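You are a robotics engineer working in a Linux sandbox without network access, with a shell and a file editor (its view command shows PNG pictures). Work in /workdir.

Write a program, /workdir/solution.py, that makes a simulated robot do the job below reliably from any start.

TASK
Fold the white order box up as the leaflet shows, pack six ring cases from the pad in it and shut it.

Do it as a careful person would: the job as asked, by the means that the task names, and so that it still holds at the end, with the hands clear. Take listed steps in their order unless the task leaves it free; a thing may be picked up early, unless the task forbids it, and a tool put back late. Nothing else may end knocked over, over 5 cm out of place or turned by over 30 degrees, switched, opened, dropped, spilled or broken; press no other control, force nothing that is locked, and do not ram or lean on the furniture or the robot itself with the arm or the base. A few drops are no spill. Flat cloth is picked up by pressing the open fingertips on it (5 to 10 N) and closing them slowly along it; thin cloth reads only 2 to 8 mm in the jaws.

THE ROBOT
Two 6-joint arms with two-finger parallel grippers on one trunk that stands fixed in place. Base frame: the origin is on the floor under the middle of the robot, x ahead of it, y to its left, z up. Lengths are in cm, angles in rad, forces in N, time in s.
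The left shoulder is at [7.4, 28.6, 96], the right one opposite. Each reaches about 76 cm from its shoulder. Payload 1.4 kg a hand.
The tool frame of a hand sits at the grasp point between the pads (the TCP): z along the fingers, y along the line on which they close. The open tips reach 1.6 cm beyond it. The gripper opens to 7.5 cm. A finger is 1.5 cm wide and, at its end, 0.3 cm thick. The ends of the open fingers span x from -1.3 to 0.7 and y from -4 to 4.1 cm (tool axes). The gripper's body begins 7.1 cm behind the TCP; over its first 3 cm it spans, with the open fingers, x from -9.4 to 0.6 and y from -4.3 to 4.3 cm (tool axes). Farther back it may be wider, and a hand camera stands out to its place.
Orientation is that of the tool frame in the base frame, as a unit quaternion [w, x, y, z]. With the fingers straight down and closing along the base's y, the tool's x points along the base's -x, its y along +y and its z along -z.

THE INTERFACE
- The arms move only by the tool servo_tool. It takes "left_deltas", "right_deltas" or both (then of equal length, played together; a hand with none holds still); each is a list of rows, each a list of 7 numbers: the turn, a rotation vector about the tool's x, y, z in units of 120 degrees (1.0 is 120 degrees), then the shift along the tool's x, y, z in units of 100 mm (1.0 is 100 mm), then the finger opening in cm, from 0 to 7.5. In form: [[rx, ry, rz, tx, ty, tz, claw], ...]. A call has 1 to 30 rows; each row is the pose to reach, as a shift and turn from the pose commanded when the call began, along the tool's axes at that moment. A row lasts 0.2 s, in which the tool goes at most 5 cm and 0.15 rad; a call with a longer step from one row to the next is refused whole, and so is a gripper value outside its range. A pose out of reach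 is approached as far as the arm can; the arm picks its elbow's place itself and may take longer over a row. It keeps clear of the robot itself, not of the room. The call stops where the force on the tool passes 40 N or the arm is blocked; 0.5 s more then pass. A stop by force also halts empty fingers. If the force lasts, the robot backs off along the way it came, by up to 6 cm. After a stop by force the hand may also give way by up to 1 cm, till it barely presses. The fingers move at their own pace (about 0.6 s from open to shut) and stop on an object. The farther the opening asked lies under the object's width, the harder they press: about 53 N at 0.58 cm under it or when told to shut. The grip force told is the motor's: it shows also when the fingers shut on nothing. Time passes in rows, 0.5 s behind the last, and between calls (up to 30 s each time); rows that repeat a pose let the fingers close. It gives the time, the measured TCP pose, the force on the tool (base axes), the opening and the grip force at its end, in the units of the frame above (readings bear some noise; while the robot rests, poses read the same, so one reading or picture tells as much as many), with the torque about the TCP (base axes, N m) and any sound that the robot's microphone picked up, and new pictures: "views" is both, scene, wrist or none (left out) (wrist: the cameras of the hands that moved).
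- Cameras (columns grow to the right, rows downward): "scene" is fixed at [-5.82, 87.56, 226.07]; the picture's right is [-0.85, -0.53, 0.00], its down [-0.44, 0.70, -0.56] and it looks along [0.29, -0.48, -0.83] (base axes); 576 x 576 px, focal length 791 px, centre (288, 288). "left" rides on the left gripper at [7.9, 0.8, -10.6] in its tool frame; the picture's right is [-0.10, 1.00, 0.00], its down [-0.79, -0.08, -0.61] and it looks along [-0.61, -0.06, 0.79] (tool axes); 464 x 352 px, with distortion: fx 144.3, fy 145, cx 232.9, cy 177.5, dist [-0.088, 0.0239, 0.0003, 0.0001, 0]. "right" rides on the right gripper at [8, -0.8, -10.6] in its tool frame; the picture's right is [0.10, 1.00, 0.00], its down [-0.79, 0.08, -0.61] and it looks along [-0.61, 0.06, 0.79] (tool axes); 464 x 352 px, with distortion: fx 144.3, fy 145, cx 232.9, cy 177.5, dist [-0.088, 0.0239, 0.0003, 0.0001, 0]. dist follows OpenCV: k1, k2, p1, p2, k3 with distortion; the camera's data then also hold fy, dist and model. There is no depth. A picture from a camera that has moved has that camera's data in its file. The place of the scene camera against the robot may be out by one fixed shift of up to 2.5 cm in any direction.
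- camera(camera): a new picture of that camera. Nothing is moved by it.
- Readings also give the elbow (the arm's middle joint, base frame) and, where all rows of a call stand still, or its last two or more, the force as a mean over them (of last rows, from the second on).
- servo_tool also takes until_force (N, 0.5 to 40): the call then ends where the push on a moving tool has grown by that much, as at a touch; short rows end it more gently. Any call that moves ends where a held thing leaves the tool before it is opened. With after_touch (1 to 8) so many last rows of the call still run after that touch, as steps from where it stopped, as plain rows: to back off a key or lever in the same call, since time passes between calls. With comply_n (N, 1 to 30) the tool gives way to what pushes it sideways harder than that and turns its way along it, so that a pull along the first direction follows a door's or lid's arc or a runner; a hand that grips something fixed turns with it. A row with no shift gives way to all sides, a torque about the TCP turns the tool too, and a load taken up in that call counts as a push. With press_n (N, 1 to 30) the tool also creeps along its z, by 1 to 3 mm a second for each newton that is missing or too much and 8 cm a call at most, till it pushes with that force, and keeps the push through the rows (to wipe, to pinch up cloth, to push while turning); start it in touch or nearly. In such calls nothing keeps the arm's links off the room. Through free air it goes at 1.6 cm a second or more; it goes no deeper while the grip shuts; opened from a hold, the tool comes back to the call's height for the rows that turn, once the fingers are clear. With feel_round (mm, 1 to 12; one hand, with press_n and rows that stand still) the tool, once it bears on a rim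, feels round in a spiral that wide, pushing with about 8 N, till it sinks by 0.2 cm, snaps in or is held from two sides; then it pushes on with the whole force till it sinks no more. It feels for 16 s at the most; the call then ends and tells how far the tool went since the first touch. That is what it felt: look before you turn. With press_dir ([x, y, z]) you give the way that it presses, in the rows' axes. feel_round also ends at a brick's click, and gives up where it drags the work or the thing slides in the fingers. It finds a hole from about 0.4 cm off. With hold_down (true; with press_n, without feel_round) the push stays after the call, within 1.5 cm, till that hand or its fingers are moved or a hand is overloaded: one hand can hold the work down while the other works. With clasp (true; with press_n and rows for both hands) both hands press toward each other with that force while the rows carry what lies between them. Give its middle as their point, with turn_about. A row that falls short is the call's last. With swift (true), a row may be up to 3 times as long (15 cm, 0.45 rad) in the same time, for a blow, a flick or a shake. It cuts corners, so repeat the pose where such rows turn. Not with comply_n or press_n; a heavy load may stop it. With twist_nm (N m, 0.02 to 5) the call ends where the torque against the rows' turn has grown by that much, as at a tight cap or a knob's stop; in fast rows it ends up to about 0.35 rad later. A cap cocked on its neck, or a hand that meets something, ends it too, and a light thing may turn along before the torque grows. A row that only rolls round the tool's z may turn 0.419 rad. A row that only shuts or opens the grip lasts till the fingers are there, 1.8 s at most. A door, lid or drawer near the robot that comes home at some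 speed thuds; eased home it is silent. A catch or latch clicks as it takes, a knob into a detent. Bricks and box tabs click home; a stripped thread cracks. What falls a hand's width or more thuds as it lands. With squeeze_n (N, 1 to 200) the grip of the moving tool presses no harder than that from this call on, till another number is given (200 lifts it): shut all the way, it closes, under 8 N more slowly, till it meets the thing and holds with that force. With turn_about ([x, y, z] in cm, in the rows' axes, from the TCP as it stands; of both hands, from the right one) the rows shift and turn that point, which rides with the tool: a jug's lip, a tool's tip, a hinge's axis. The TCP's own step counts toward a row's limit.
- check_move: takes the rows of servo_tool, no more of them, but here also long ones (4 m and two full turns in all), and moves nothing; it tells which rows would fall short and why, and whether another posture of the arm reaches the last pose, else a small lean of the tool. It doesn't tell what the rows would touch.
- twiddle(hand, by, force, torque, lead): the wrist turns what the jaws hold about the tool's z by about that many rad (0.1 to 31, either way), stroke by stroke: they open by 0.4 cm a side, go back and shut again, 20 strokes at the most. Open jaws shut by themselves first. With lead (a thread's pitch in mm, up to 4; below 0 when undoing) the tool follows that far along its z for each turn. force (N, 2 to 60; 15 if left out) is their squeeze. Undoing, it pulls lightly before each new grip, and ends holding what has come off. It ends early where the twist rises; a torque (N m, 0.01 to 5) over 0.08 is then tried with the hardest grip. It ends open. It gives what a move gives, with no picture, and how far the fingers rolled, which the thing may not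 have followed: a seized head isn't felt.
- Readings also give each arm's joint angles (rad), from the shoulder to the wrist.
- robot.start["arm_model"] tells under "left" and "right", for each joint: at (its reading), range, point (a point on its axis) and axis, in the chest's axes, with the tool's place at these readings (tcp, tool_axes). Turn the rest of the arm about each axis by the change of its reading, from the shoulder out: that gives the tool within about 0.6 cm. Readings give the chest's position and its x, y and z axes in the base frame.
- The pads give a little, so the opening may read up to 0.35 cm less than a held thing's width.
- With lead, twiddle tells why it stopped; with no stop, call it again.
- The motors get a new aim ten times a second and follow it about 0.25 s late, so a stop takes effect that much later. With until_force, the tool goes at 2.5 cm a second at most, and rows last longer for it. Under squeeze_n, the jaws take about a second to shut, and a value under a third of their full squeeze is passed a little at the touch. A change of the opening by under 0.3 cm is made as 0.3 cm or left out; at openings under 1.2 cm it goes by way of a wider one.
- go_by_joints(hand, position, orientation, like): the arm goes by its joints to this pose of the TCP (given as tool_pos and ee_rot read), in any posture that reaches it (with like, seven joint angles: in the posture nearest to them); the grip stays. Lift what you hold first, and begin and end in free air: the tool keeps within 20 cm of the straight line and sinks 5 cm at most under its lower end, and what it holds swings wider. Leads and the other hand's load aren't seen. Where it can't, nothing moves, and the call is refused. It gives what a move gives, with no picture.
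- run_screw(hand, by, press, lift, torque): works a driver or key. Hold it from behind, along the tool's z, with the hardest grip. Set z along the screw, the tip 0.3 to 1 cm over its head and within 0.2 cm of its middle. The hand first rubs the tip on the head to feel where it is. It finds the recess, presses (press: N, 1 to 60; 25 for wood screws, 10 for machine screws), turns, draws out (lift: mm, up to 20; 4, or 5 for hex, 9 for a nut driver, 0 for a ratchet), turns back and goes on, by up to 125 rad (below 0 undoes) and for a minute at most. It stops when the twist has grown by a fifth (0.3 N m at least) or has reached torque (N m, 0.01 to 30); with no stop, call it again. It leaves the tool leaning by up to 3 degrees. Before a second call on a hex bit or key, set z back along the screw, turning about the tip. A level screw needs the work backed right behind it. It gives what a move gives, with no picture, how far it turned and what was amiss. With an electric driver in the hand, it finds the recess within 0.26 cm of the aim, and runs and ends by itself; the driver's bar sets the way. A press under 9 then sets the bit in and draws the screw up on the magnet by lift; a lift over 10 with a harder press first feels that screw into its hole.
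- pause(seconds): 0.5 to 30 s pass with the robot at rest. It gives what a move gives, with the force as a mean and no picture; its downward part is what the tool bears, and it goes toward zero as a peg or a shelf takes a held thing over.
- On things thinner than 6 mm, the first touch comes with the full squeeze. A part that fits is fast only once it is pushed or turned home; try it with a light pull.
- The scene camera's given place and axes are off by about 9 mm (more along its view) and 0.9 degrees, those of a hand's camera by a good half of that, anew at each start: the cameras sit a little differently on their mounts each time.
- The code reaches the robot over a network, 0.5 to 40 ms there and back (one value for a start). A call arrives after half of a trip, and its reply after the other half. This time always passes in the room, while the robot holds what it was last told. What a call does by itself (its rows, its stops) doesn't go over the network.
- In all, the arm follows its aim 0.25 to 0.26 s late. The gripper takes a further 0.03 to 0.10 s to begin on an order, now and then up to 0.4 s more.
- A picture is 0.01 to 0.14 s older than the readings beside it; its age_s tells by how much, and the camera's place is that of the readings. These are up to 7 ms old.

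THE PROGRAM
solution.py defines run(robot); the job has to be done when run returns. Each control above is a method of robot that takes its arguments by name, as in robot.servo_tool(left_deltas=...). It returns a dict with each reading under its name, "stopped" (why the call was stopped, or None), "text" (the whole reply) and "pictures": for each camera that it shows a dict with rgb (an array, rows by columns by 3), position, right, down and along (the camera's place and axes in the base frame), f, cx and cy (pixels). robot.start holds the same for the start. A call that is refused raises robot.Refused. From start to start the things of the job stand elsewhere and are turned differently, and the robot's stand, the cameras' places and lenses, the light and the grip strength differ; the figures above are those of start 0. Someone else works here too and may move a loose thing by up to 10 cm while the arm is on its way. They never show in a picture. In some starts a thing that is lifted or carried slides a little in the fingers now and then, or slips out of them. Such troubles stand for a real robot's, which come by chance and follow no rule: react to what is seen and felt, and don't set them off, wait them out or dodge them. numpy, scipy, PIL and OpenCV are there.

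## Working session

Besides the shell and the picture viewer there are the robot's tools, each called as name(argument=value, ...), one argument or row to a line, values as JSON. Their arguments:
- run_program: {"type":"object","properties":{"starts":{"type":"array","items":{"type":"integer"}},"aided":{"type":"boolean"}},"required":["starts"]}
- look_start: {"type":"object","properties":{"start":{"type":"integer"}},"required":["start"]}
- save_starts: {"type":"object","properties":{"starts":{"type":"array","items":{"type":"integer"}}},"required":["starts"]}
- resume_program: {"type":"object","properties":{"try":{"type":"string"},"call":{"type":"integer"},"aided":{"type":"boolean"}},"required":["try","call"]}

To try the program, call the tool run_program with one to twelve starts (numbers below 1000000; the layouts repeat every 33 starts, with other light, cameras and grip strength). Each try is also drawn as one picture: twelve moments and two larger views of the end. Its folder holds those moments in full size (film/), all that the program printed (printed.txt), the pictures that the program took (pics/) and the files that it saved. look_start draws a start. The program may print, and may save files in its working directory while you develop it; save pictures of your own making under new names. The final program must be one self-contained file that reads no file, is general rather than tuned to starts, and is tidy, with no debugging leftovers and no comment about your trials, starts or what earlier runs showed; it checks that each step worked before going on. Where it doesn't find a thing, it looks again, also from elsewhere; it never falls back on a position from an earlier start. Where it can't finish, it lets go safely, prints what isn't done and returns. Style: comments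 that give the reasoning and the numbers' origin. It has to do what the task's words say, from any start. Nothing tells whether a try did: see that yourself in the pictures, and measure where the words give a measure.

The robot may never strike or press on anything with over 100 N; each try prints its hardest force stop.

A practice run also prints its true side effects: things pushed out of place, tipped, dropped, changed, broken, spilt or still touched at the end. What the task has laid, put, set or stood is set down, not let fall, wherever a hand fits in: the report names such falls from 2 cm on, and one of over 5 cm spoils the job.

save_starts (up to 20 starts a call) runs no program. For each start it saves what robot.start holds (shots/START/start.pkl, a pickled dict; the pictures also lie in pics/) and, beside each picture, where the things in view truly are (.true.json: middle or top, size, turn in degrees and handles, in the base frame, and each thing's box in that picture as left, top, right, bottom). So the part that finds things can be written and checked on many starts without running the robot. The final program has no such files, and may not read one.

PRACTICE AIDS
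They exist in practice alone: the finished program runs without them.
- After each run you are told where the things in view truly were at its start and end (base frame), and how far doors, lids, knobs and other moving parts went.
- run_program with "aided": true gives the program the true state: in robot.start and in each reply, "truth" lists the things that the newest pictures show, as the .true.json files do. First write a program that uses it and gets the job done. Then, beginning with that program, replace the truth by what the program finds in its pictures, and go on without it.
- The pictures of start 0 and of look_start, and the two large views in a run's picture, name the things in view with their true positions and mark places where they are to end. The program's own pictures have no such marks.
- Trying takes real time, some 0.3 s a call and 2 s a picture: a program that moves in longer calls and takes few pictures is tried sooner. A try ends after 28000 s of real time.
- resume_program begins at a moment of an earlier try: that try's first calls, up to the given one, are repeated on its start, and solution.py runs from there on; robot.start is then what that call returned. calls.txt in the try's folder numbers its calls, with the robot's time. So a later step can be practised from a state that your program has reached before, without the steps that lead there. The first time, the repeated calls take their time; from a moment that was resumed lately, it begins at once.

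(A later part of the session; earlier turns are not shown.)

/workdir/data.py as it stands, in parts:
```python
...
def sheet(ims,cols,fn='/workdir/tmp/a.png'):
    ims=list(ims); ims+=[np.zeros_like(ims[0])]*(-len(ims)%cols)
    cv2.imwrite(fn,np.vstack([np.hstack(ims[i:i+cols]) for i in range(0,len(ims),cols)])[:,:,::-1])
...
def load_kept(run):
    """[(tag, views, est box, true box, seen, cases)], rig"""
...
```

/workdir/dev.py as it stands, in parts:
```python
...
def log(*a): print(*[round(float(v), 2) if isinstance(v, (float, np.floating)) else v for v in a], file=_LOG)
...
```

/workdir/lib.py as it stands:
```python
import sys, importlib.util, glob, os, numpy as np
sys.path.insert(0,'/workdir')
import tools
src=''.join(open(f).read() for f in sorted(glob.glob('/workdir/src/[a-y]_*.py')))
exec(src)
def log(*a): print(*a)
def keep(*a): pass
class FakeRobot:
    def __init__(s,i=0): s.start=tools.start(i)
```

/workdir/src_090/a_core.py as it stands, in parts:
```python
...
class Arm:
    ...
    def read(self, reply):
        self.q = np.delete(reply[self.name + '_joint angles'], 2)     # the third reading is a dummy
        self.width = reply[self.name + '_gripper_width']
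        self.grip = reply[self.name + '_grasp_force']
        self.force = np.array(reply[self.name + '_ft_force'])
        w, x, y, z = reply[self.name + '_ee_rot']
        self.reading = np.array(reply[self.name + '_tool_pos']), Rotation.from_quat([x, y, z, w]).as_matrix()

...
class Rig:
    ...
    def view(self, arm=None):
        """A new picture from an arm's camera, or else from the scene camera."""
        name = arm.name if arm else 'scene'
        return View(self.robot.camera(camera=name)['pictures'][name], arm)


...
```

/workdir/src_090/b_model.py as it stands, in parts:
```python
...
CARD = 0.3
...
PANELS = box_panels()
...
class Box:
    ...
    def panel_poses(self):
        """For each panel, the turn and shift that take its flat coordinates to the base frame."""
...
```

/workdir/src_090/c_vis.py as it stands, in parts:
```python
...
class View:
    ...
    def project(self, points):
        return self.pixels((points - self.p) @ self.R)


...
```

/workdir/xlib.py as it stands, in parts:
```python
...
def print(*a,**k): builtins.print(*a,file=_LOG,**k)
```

View /workdir/tmp/a.png

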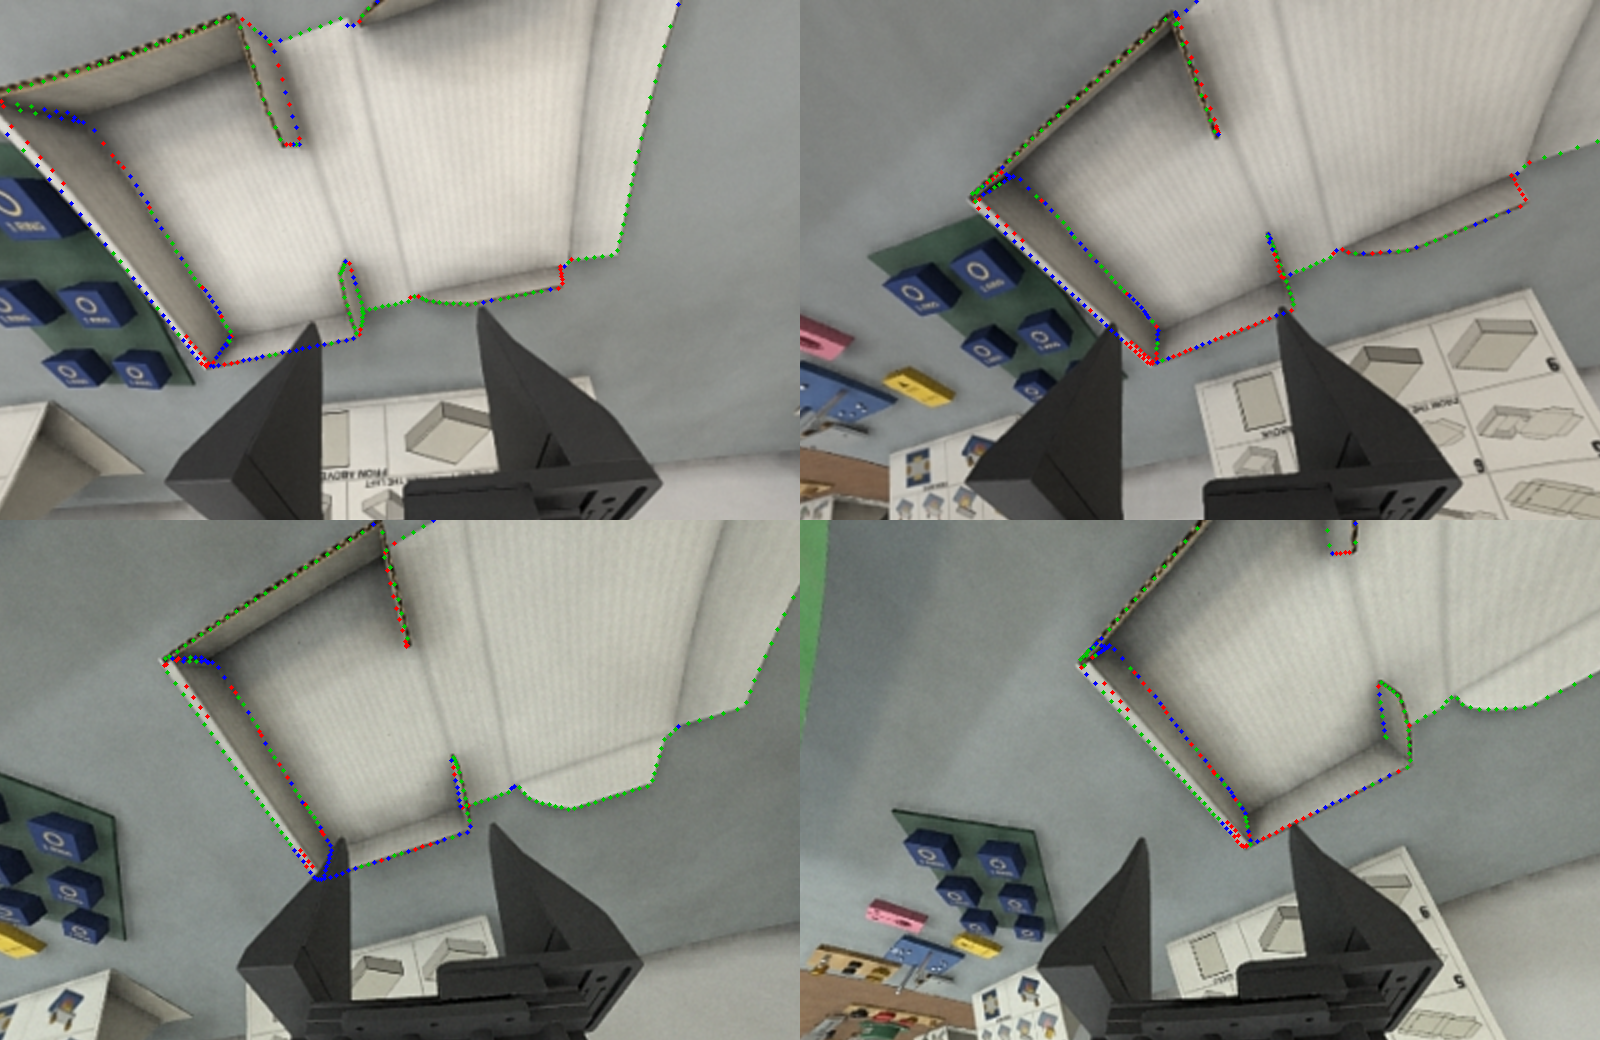

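```bash
cd /workdir; cat src/c_wfind.py | sed -n 1,60p; python3 - <<'E'
exec(open('/workdir/data.py').read())
ims=[]
for r,i in [('087_start33',20),('087_start44',20),('087_start46',20),('087_start52',15),('087_start56',20),('090_start50',10),('085_start43',5),('085_start47',5),('085_start53',5),('085_start57',5),('085_start62',5),('085_start34',2)]:
    K,_=load_kept(r); ims.append(cv2.resize(K[i][1][0].rgb,None,fx=0.8,fy=0.8,interpolation=cv2.INTER_AREA))
sheet(ims,4)
E
```

```text
# ---------------------------------------------------------------------------------- finding things

CELL = 0.5
GRID = np.dstack(np.meshgrid(np.arange(5, 85, CELL), np.arange(-55, 75, CELL), indexing='ij'))
CASE, CASE_HEIGHT, PAD = 4.0, 2.6, 0.6          # a ring case's width and height, and the pad's thickness


def from_above(view, image, height=0.0):
    """An image that belongs to a view, laid out on GRID at a height over the table, and which cells it shows."""
    points = np.dstack([GRID, np.full(GRID.shape[:2], TABLE + height)])
    uv, sight = view.project(points), points - view.p
    shows = ((uv > 1).all(2) & (uv < np.array(image.shape[1::-1]) - 2).all(2) &
             (sight @ view.R[:, 2] > 0.4 * np.linalg.norm(sight, axis=2)))
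    return sample(image, uv), shows


def find_blank(view, near=None):
    """The flat blank, which is lighter than what is round it, and the share of its rim that the picture shows."""
    grey, shows = from_above(view, cv2.GaussianBlur(view.rgb.mean(2, dtype=np.float32), (0, 0), 0.7), CARD)
    fall = -np.dstack(np.gradient(cv2.GaussianBlur(np.log(grey + 10), (0, 0), 1.3))) * shows[..., None]
    fall = (fall / np.hypot(np.linalg.norm(fall, axis=2, keepdims=True), 0.02)).astype(np.float32)
    half, fits = int(35 / CELL), []
    for yaw in near.yaw + np.arange(-10, 11, 2.5) if near else np.arange(-90, 270, 2.5):
        i, j = (np.round(RIM @ yawed(yaw).T / CELL).astype(int)[:, :2] + half).T
        rim = np.zeros((2 * half + 1, 2 * half + 1, 2), np.float32)
        np.add.at(rim, (i, j), (RIM_NORMALS @ yawed(yaw).T)[:, :2] / len(RIM))
        score = sum(cv2.filter2D(fall[..., k], -1, rim[..., k], borderType=cv2.BORDER_CONSTANT) for k in (0, 1))
        if near:
            score[np.linalg.norm(GRID - [near.x, near.y], axis=2) > 9] = 0
        fits += [(Box(*GRID.reshape(-1, 2)[score.argmax()], yaw), score.max())]
    return max(fits, key=lambda fit: fit[1])


def tints(view):
    """How green (floor, pad) and how blue (ring cases) each pixel is, from 0 to 1, free of the camera's colour cast."""
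    rgb = cv2.GaussianBlur(view.rgb.astype(np.float32), (0, 0), 0.6)
    light = rgb.min(2)
    white = np.median(rgb[light >= np.percentile(light, 75)], 0)          # table and card
    red, green, blue = np.moveaxis(np.log(rgb / white + 0.06), 2, 0)
    return np.clip((green - red - 0.1) / 0.15, 0, 1), np.clip((blue - green - 0.1) / 0.25, 0, 1)


def table_edge(views):
    """The x of the table's near edge, which runs along y: the green floor shows on the robot's side of it."""
    maps = [from_above(view, tints(view)[0]) for view in views]
    count = np.sum([shows for _, shows in maps], (0, 2))
    green = np.sum([green * shows for green, shows in maps], (0, 2)) / np.maximum(count, 1)
    xs = GRID[:, 0, 0]
    steps = (green[:-2] - green[2:]) * (count[:-2] > 100) * (xs[:-2] < 40)
    return xs[steps.argmax() + 1] if steps.max() > 0.1 else xs[np.argmax(count > 100)]


def find_pad(views, edge):
    """The outline of the pad, which is the largest green patch on the table; None if there is none."""
    maps = [from_above(view, green * (1 - blue), PAD) for view in views for green, blue in [tints(view)]]
    green = sum(green * shows for green, shows in maps) / np.maximum(1, sum(shows for _, shows in maps))
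    green = cv2.morphologyEx(((green > 0.5) & (GRID[..., 0] > edge + 3)).astype(np.uint8), cv2.MORPH_OPEN, np.ones((2, 2)))
    _, labels = cv2.connectedComponents(cv2.dilate(green, np.ones((5, 5))))
```

View /workdir/tmp/a.png

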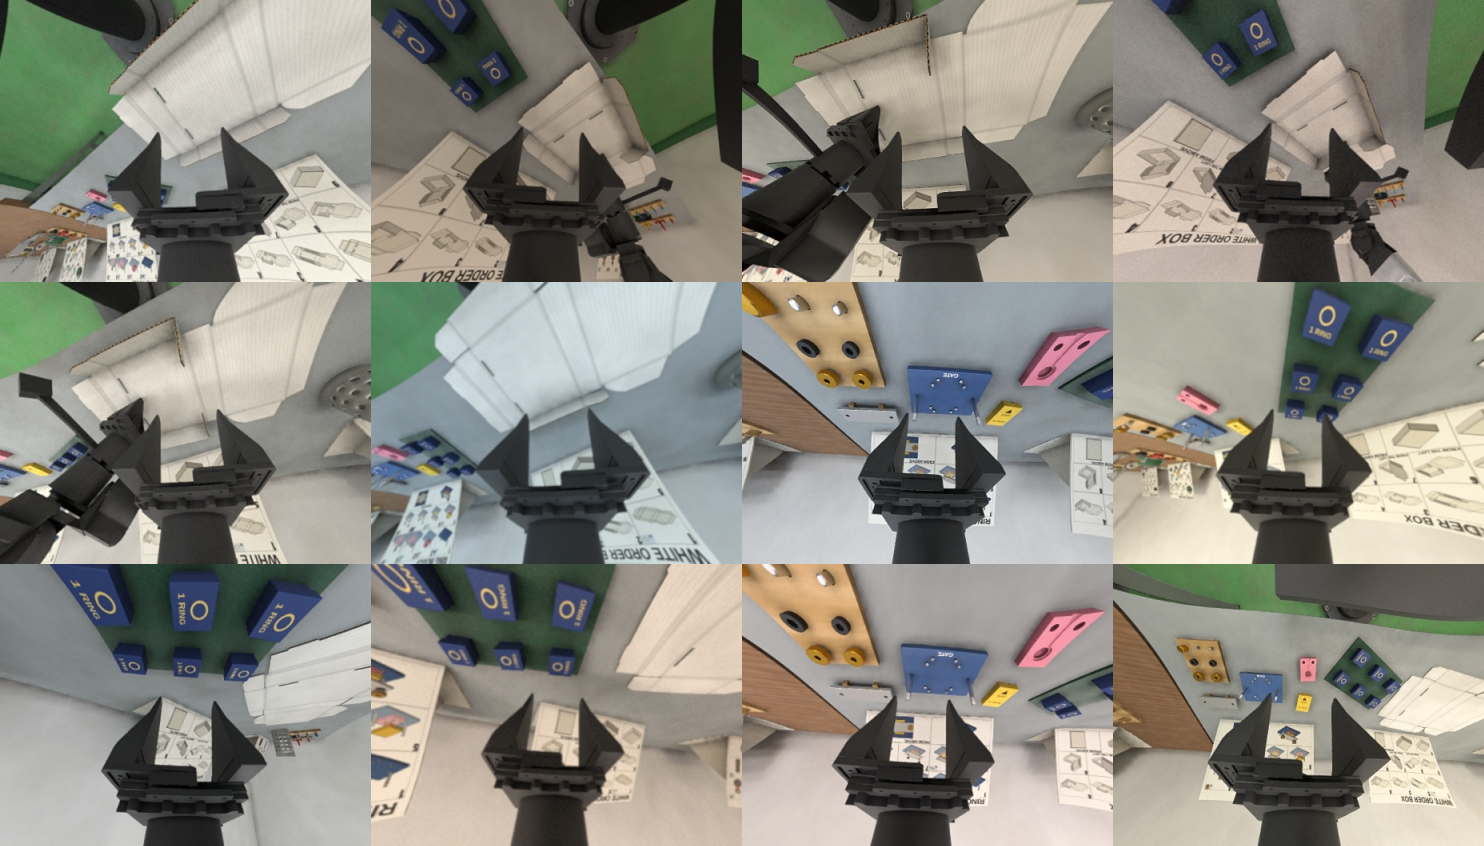

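```bash
cd /workdir; cat > t65.py <<'E'
exec(open('/workdir/data.py').read())
ims=[]
for r,i in [('090_start39',41),('090_start41',45),('090_start44',52),('087_start52',15),('090_start50',10),('090_start33',12),('090_start46',3),('090_start56',15)]:
    K,_=load_kept(r); v=K[i][1][0]
    rgb=cv2.GaussianBlur(v.rgb.astype(np.float32),(0,0),1.0)
    light=rgb.min(2); white=np.median(rgb[light>=np.percentile(light,88)],0)
    L=np.log(rgb/white+0.03); w=L[...,0]-L[...,2]
    im=cv2.applyColorMap(np.clip(128+w*800,0,255).astype(np.uint8),cv2.COLORMAP_JET)[:,:,::-1]
    ims+=[v.rgb[:260],im[:260]]
sheet(ims,4)
E
python3 t65.py
```

```text
(no output)
```

View /workdir/tmp/a.png

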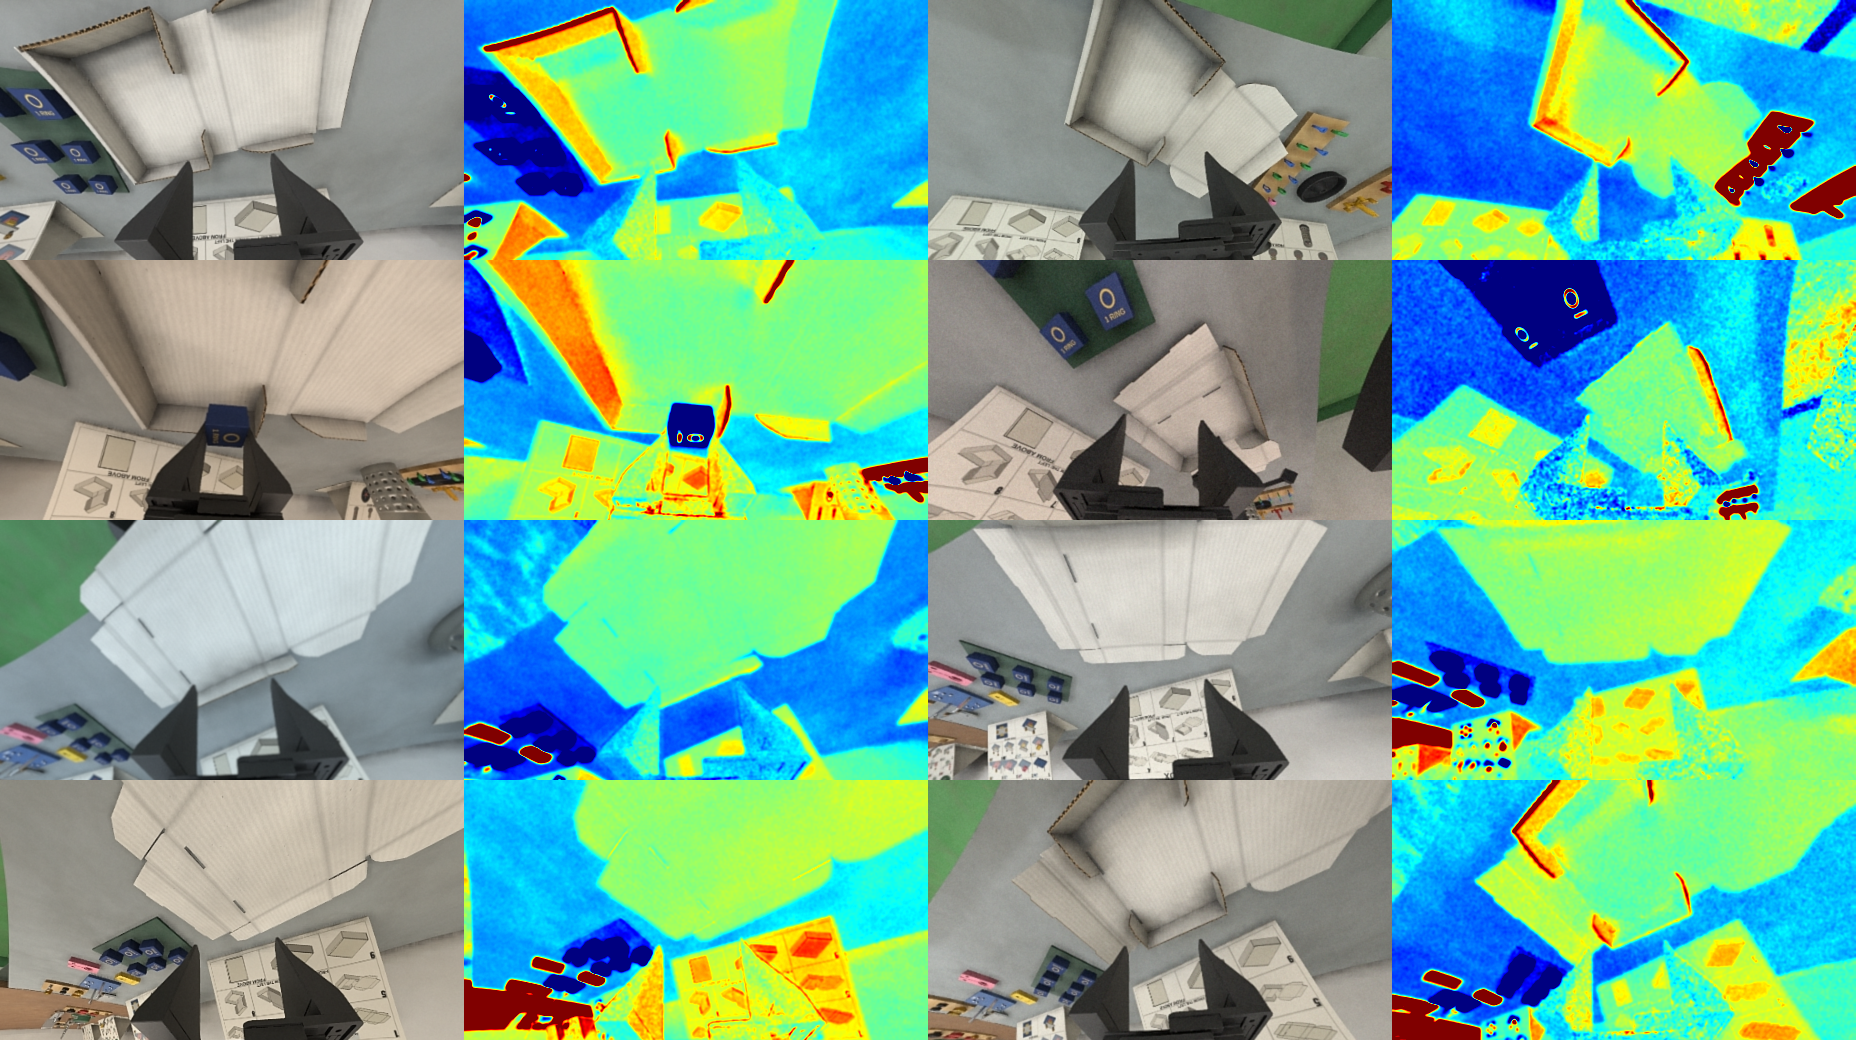

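```bash
cd /workdir; cat > t66.py <<'E'
exec(open('/workdir/data.py').read())
import sys
def card_map(view, edge=20):
    rgb=view.rgb.astype(np.float32); grey=rgb.mean(2); white=np.percentile(grey,90)
    smooth=cv2.GaussianBlur(np.log(rgb+0.1*white),(0,0),0.9)
    light=rgb.min(2)
    rel=smooth-np.median(smooth[light>=np.percentile(light,88)],0)
    warmth=rel@np.float32([1,0,-1])+K*rel.mean(2)
    green=rel@np.float32([-0.5,1,-0.5])
    usable=(abs(green)<0.06)&(grey>0.33*white)
    trend=0
    for _ in range(3):
        off=warmth-trend; off=off+GAP*(off<-GAP/2)
        w=(usable&(abs(off)<GAP/3)).astype(np.float32)[::4,::4]
        trend=trend+cv2.resize(cv2.GaussianBlur(off[::4,::4]*w,(0,0),12)/(cv2.GaussianBlur(w,(0,0),12)+0.02),grey.shape[::-1])
    card=np.clip((warmth-trend+GAP/2)/(GAP/4),-1,1)
    card[green>0.06]=-1
    card[grey<0.33*white]=0
    return card,warmth-trend
K,GAP=0.1,0.09
ims=[]
L=[('090_start39',41),('090_start41',45),('090_start44',52),('087_start52',15),('090_start50',10),('090_start33',12),('090_start46',3),('090_start56',15),('090_start52',24),('087_start46',40),('090_start44',44),('087_start33',35)]
for r,i in L:
    Kk,_=load_kept(r); v=Kk[i][1][-1]
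    card,w=card_map(v)
    im=np.repeat((128+127*card).astype(np.uint8)[...,None],3,2)
    ims+=[cv2.resize(x[:260],None,fx=.66,fy=.66,interpolation=cv2.INTER_AREA) for x in (v.rgb,im)]
sheet(ims,6)
E
python3 t66.py
```

```text
(no output)
```

View /workdir/tmp/a.png

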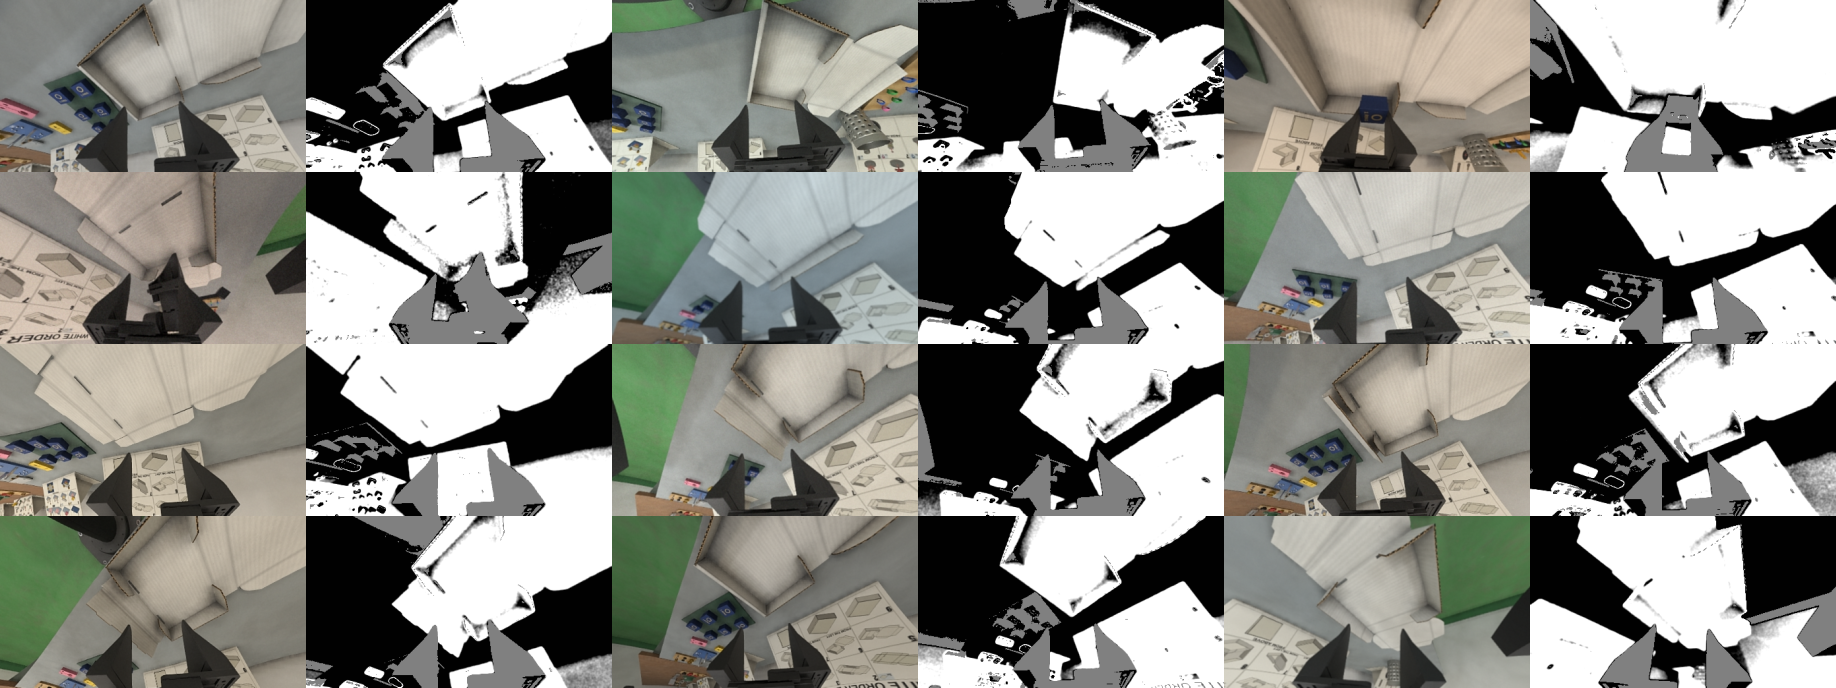

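```bash
cd /workdir; cat > t67.py <<'E'
exec(open('/workdir/t66.py').read().split('K,GAP=0.1')[0])
def sil(v,box):
    m=np.zeros(v.rgb.shape[:2],np.uint8)
    for n,(R,t) in box.panel_poses().items():
        o=PANELS[n][3]; P=np.concatenate([np.linspace(a,b,6) for a,b in zip(o,np.roll(o,-1,0))])
        P=np.c_[P,np.full(len(P),CARD/2)]@R.T+t
        cv2.fillPoly(m,[np.clip(v.project(P),-3000,3000).astype(np.int32)],1)
    return m
D=[]
for r in sorted(glob.glob('runs/0[89][07]*/kept.pkl')):
    Kk,_=load_kept(r.split('/')[1])
    for tag,views,est,T,seen,_ in Kk[::5]:
        if tag=='look':
            v=views[0]; m=sil(v,T)
            ring=(cv2.dilate(m,np.ones((45,45)))>0)&(cv2.dilate(m,np.ones((15,15)))==0); ring[170:]=False
            D.append((v,cv2.erode(m,np.ones((13,13)))>0,ring))
print(len(D))
for K,GAP in [(0,.06),(0,.07),(0,.08),(.02,.07),(.02,.08),(.04,.08),(.04,.09),(.06,.09)]:
    a=[];b=[]
    for v,i,o in D:
        c,w=card_map(v); a.append((c[i]<0).mean()); b.append((c[o]>0).mean())
    print(K,GAP,np.percentile(a,[50,90,100]).round(3),np.percentile(b,[50,90,100]).round(3))
E
python3 t67.py
```

```text
94
0 0.06 [0.   0.01 0.25] [nan nan nan]
0 0.07 [0.   0.01 0.24] [nan nan nan]
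0 0.08 [0.   0.   0.24] [nan nan nan]
0.02 0.07 [0.   0.01 0.25] [nan nan nan]
0.02 0.08 [0.   0.01 0.25] [nan nan nan]
0.04 0.08 [0.   0.03 0.29] [nan nan nan]
0.04 0.09 [0.   0.02 0.28] [nan nan nan]
0.06 0.09 [0.01 0.03 0.34] [nan nan nan]/workdir/t67.py:21: RuntimeWarning: Mean of empty slice.
  c,w=card_map(v); a.append((c[i]<0).mean()); b.append((c[o]>0).mean())
numpy/_core/_methods.py:144: RuntimeWarning: invalid value encountered in scalar divide
  ret = ret.dtype.type(ret / rcount)
```

```bash
cd /workdir; sed -i 's/D.append((v,cv2.erode(m,np.ones((13,13)))>0,ring))/ring.any() and D.append((v,cv2.erode(m,np.ones((13,13)))>0,ring))/' t67.py; sed -i 's/np.percentile(a,\[50,90,100\]).round(3),np.percentile(b,\[50,90,100\]).round(3)/np.round(np.percentile(a,[50,90,97])*100,1),np.round(np.percentile(b,[50,90,97])*100,1)/' t67.py; python3 t67.py
```

```text
93
0 0.06 [0.  0.4 8.2] [0.  6.3 8.5]
0 0.07 [0.  0.4 3.9] [0.  6.5 8.7]
0 0.08 [0.  0.3 2.8] [0.  6.5 9.8]
0.02 0.07 [0.1 0.8 5.1] [0.  5.8 8.1]
0.02 0.08 [0.1 0.7 4.3] [0.  5.8 8.3]
0.04 0.08 [0.3 2.2 6.4] [0.  5.5 7.8]
0.04 0.09 [0.2 1.8 5.5] [0.  5.6 7.9]
0.06 0.09 [0.5 3.1 7. ] [0.  4.8 6.4]
```

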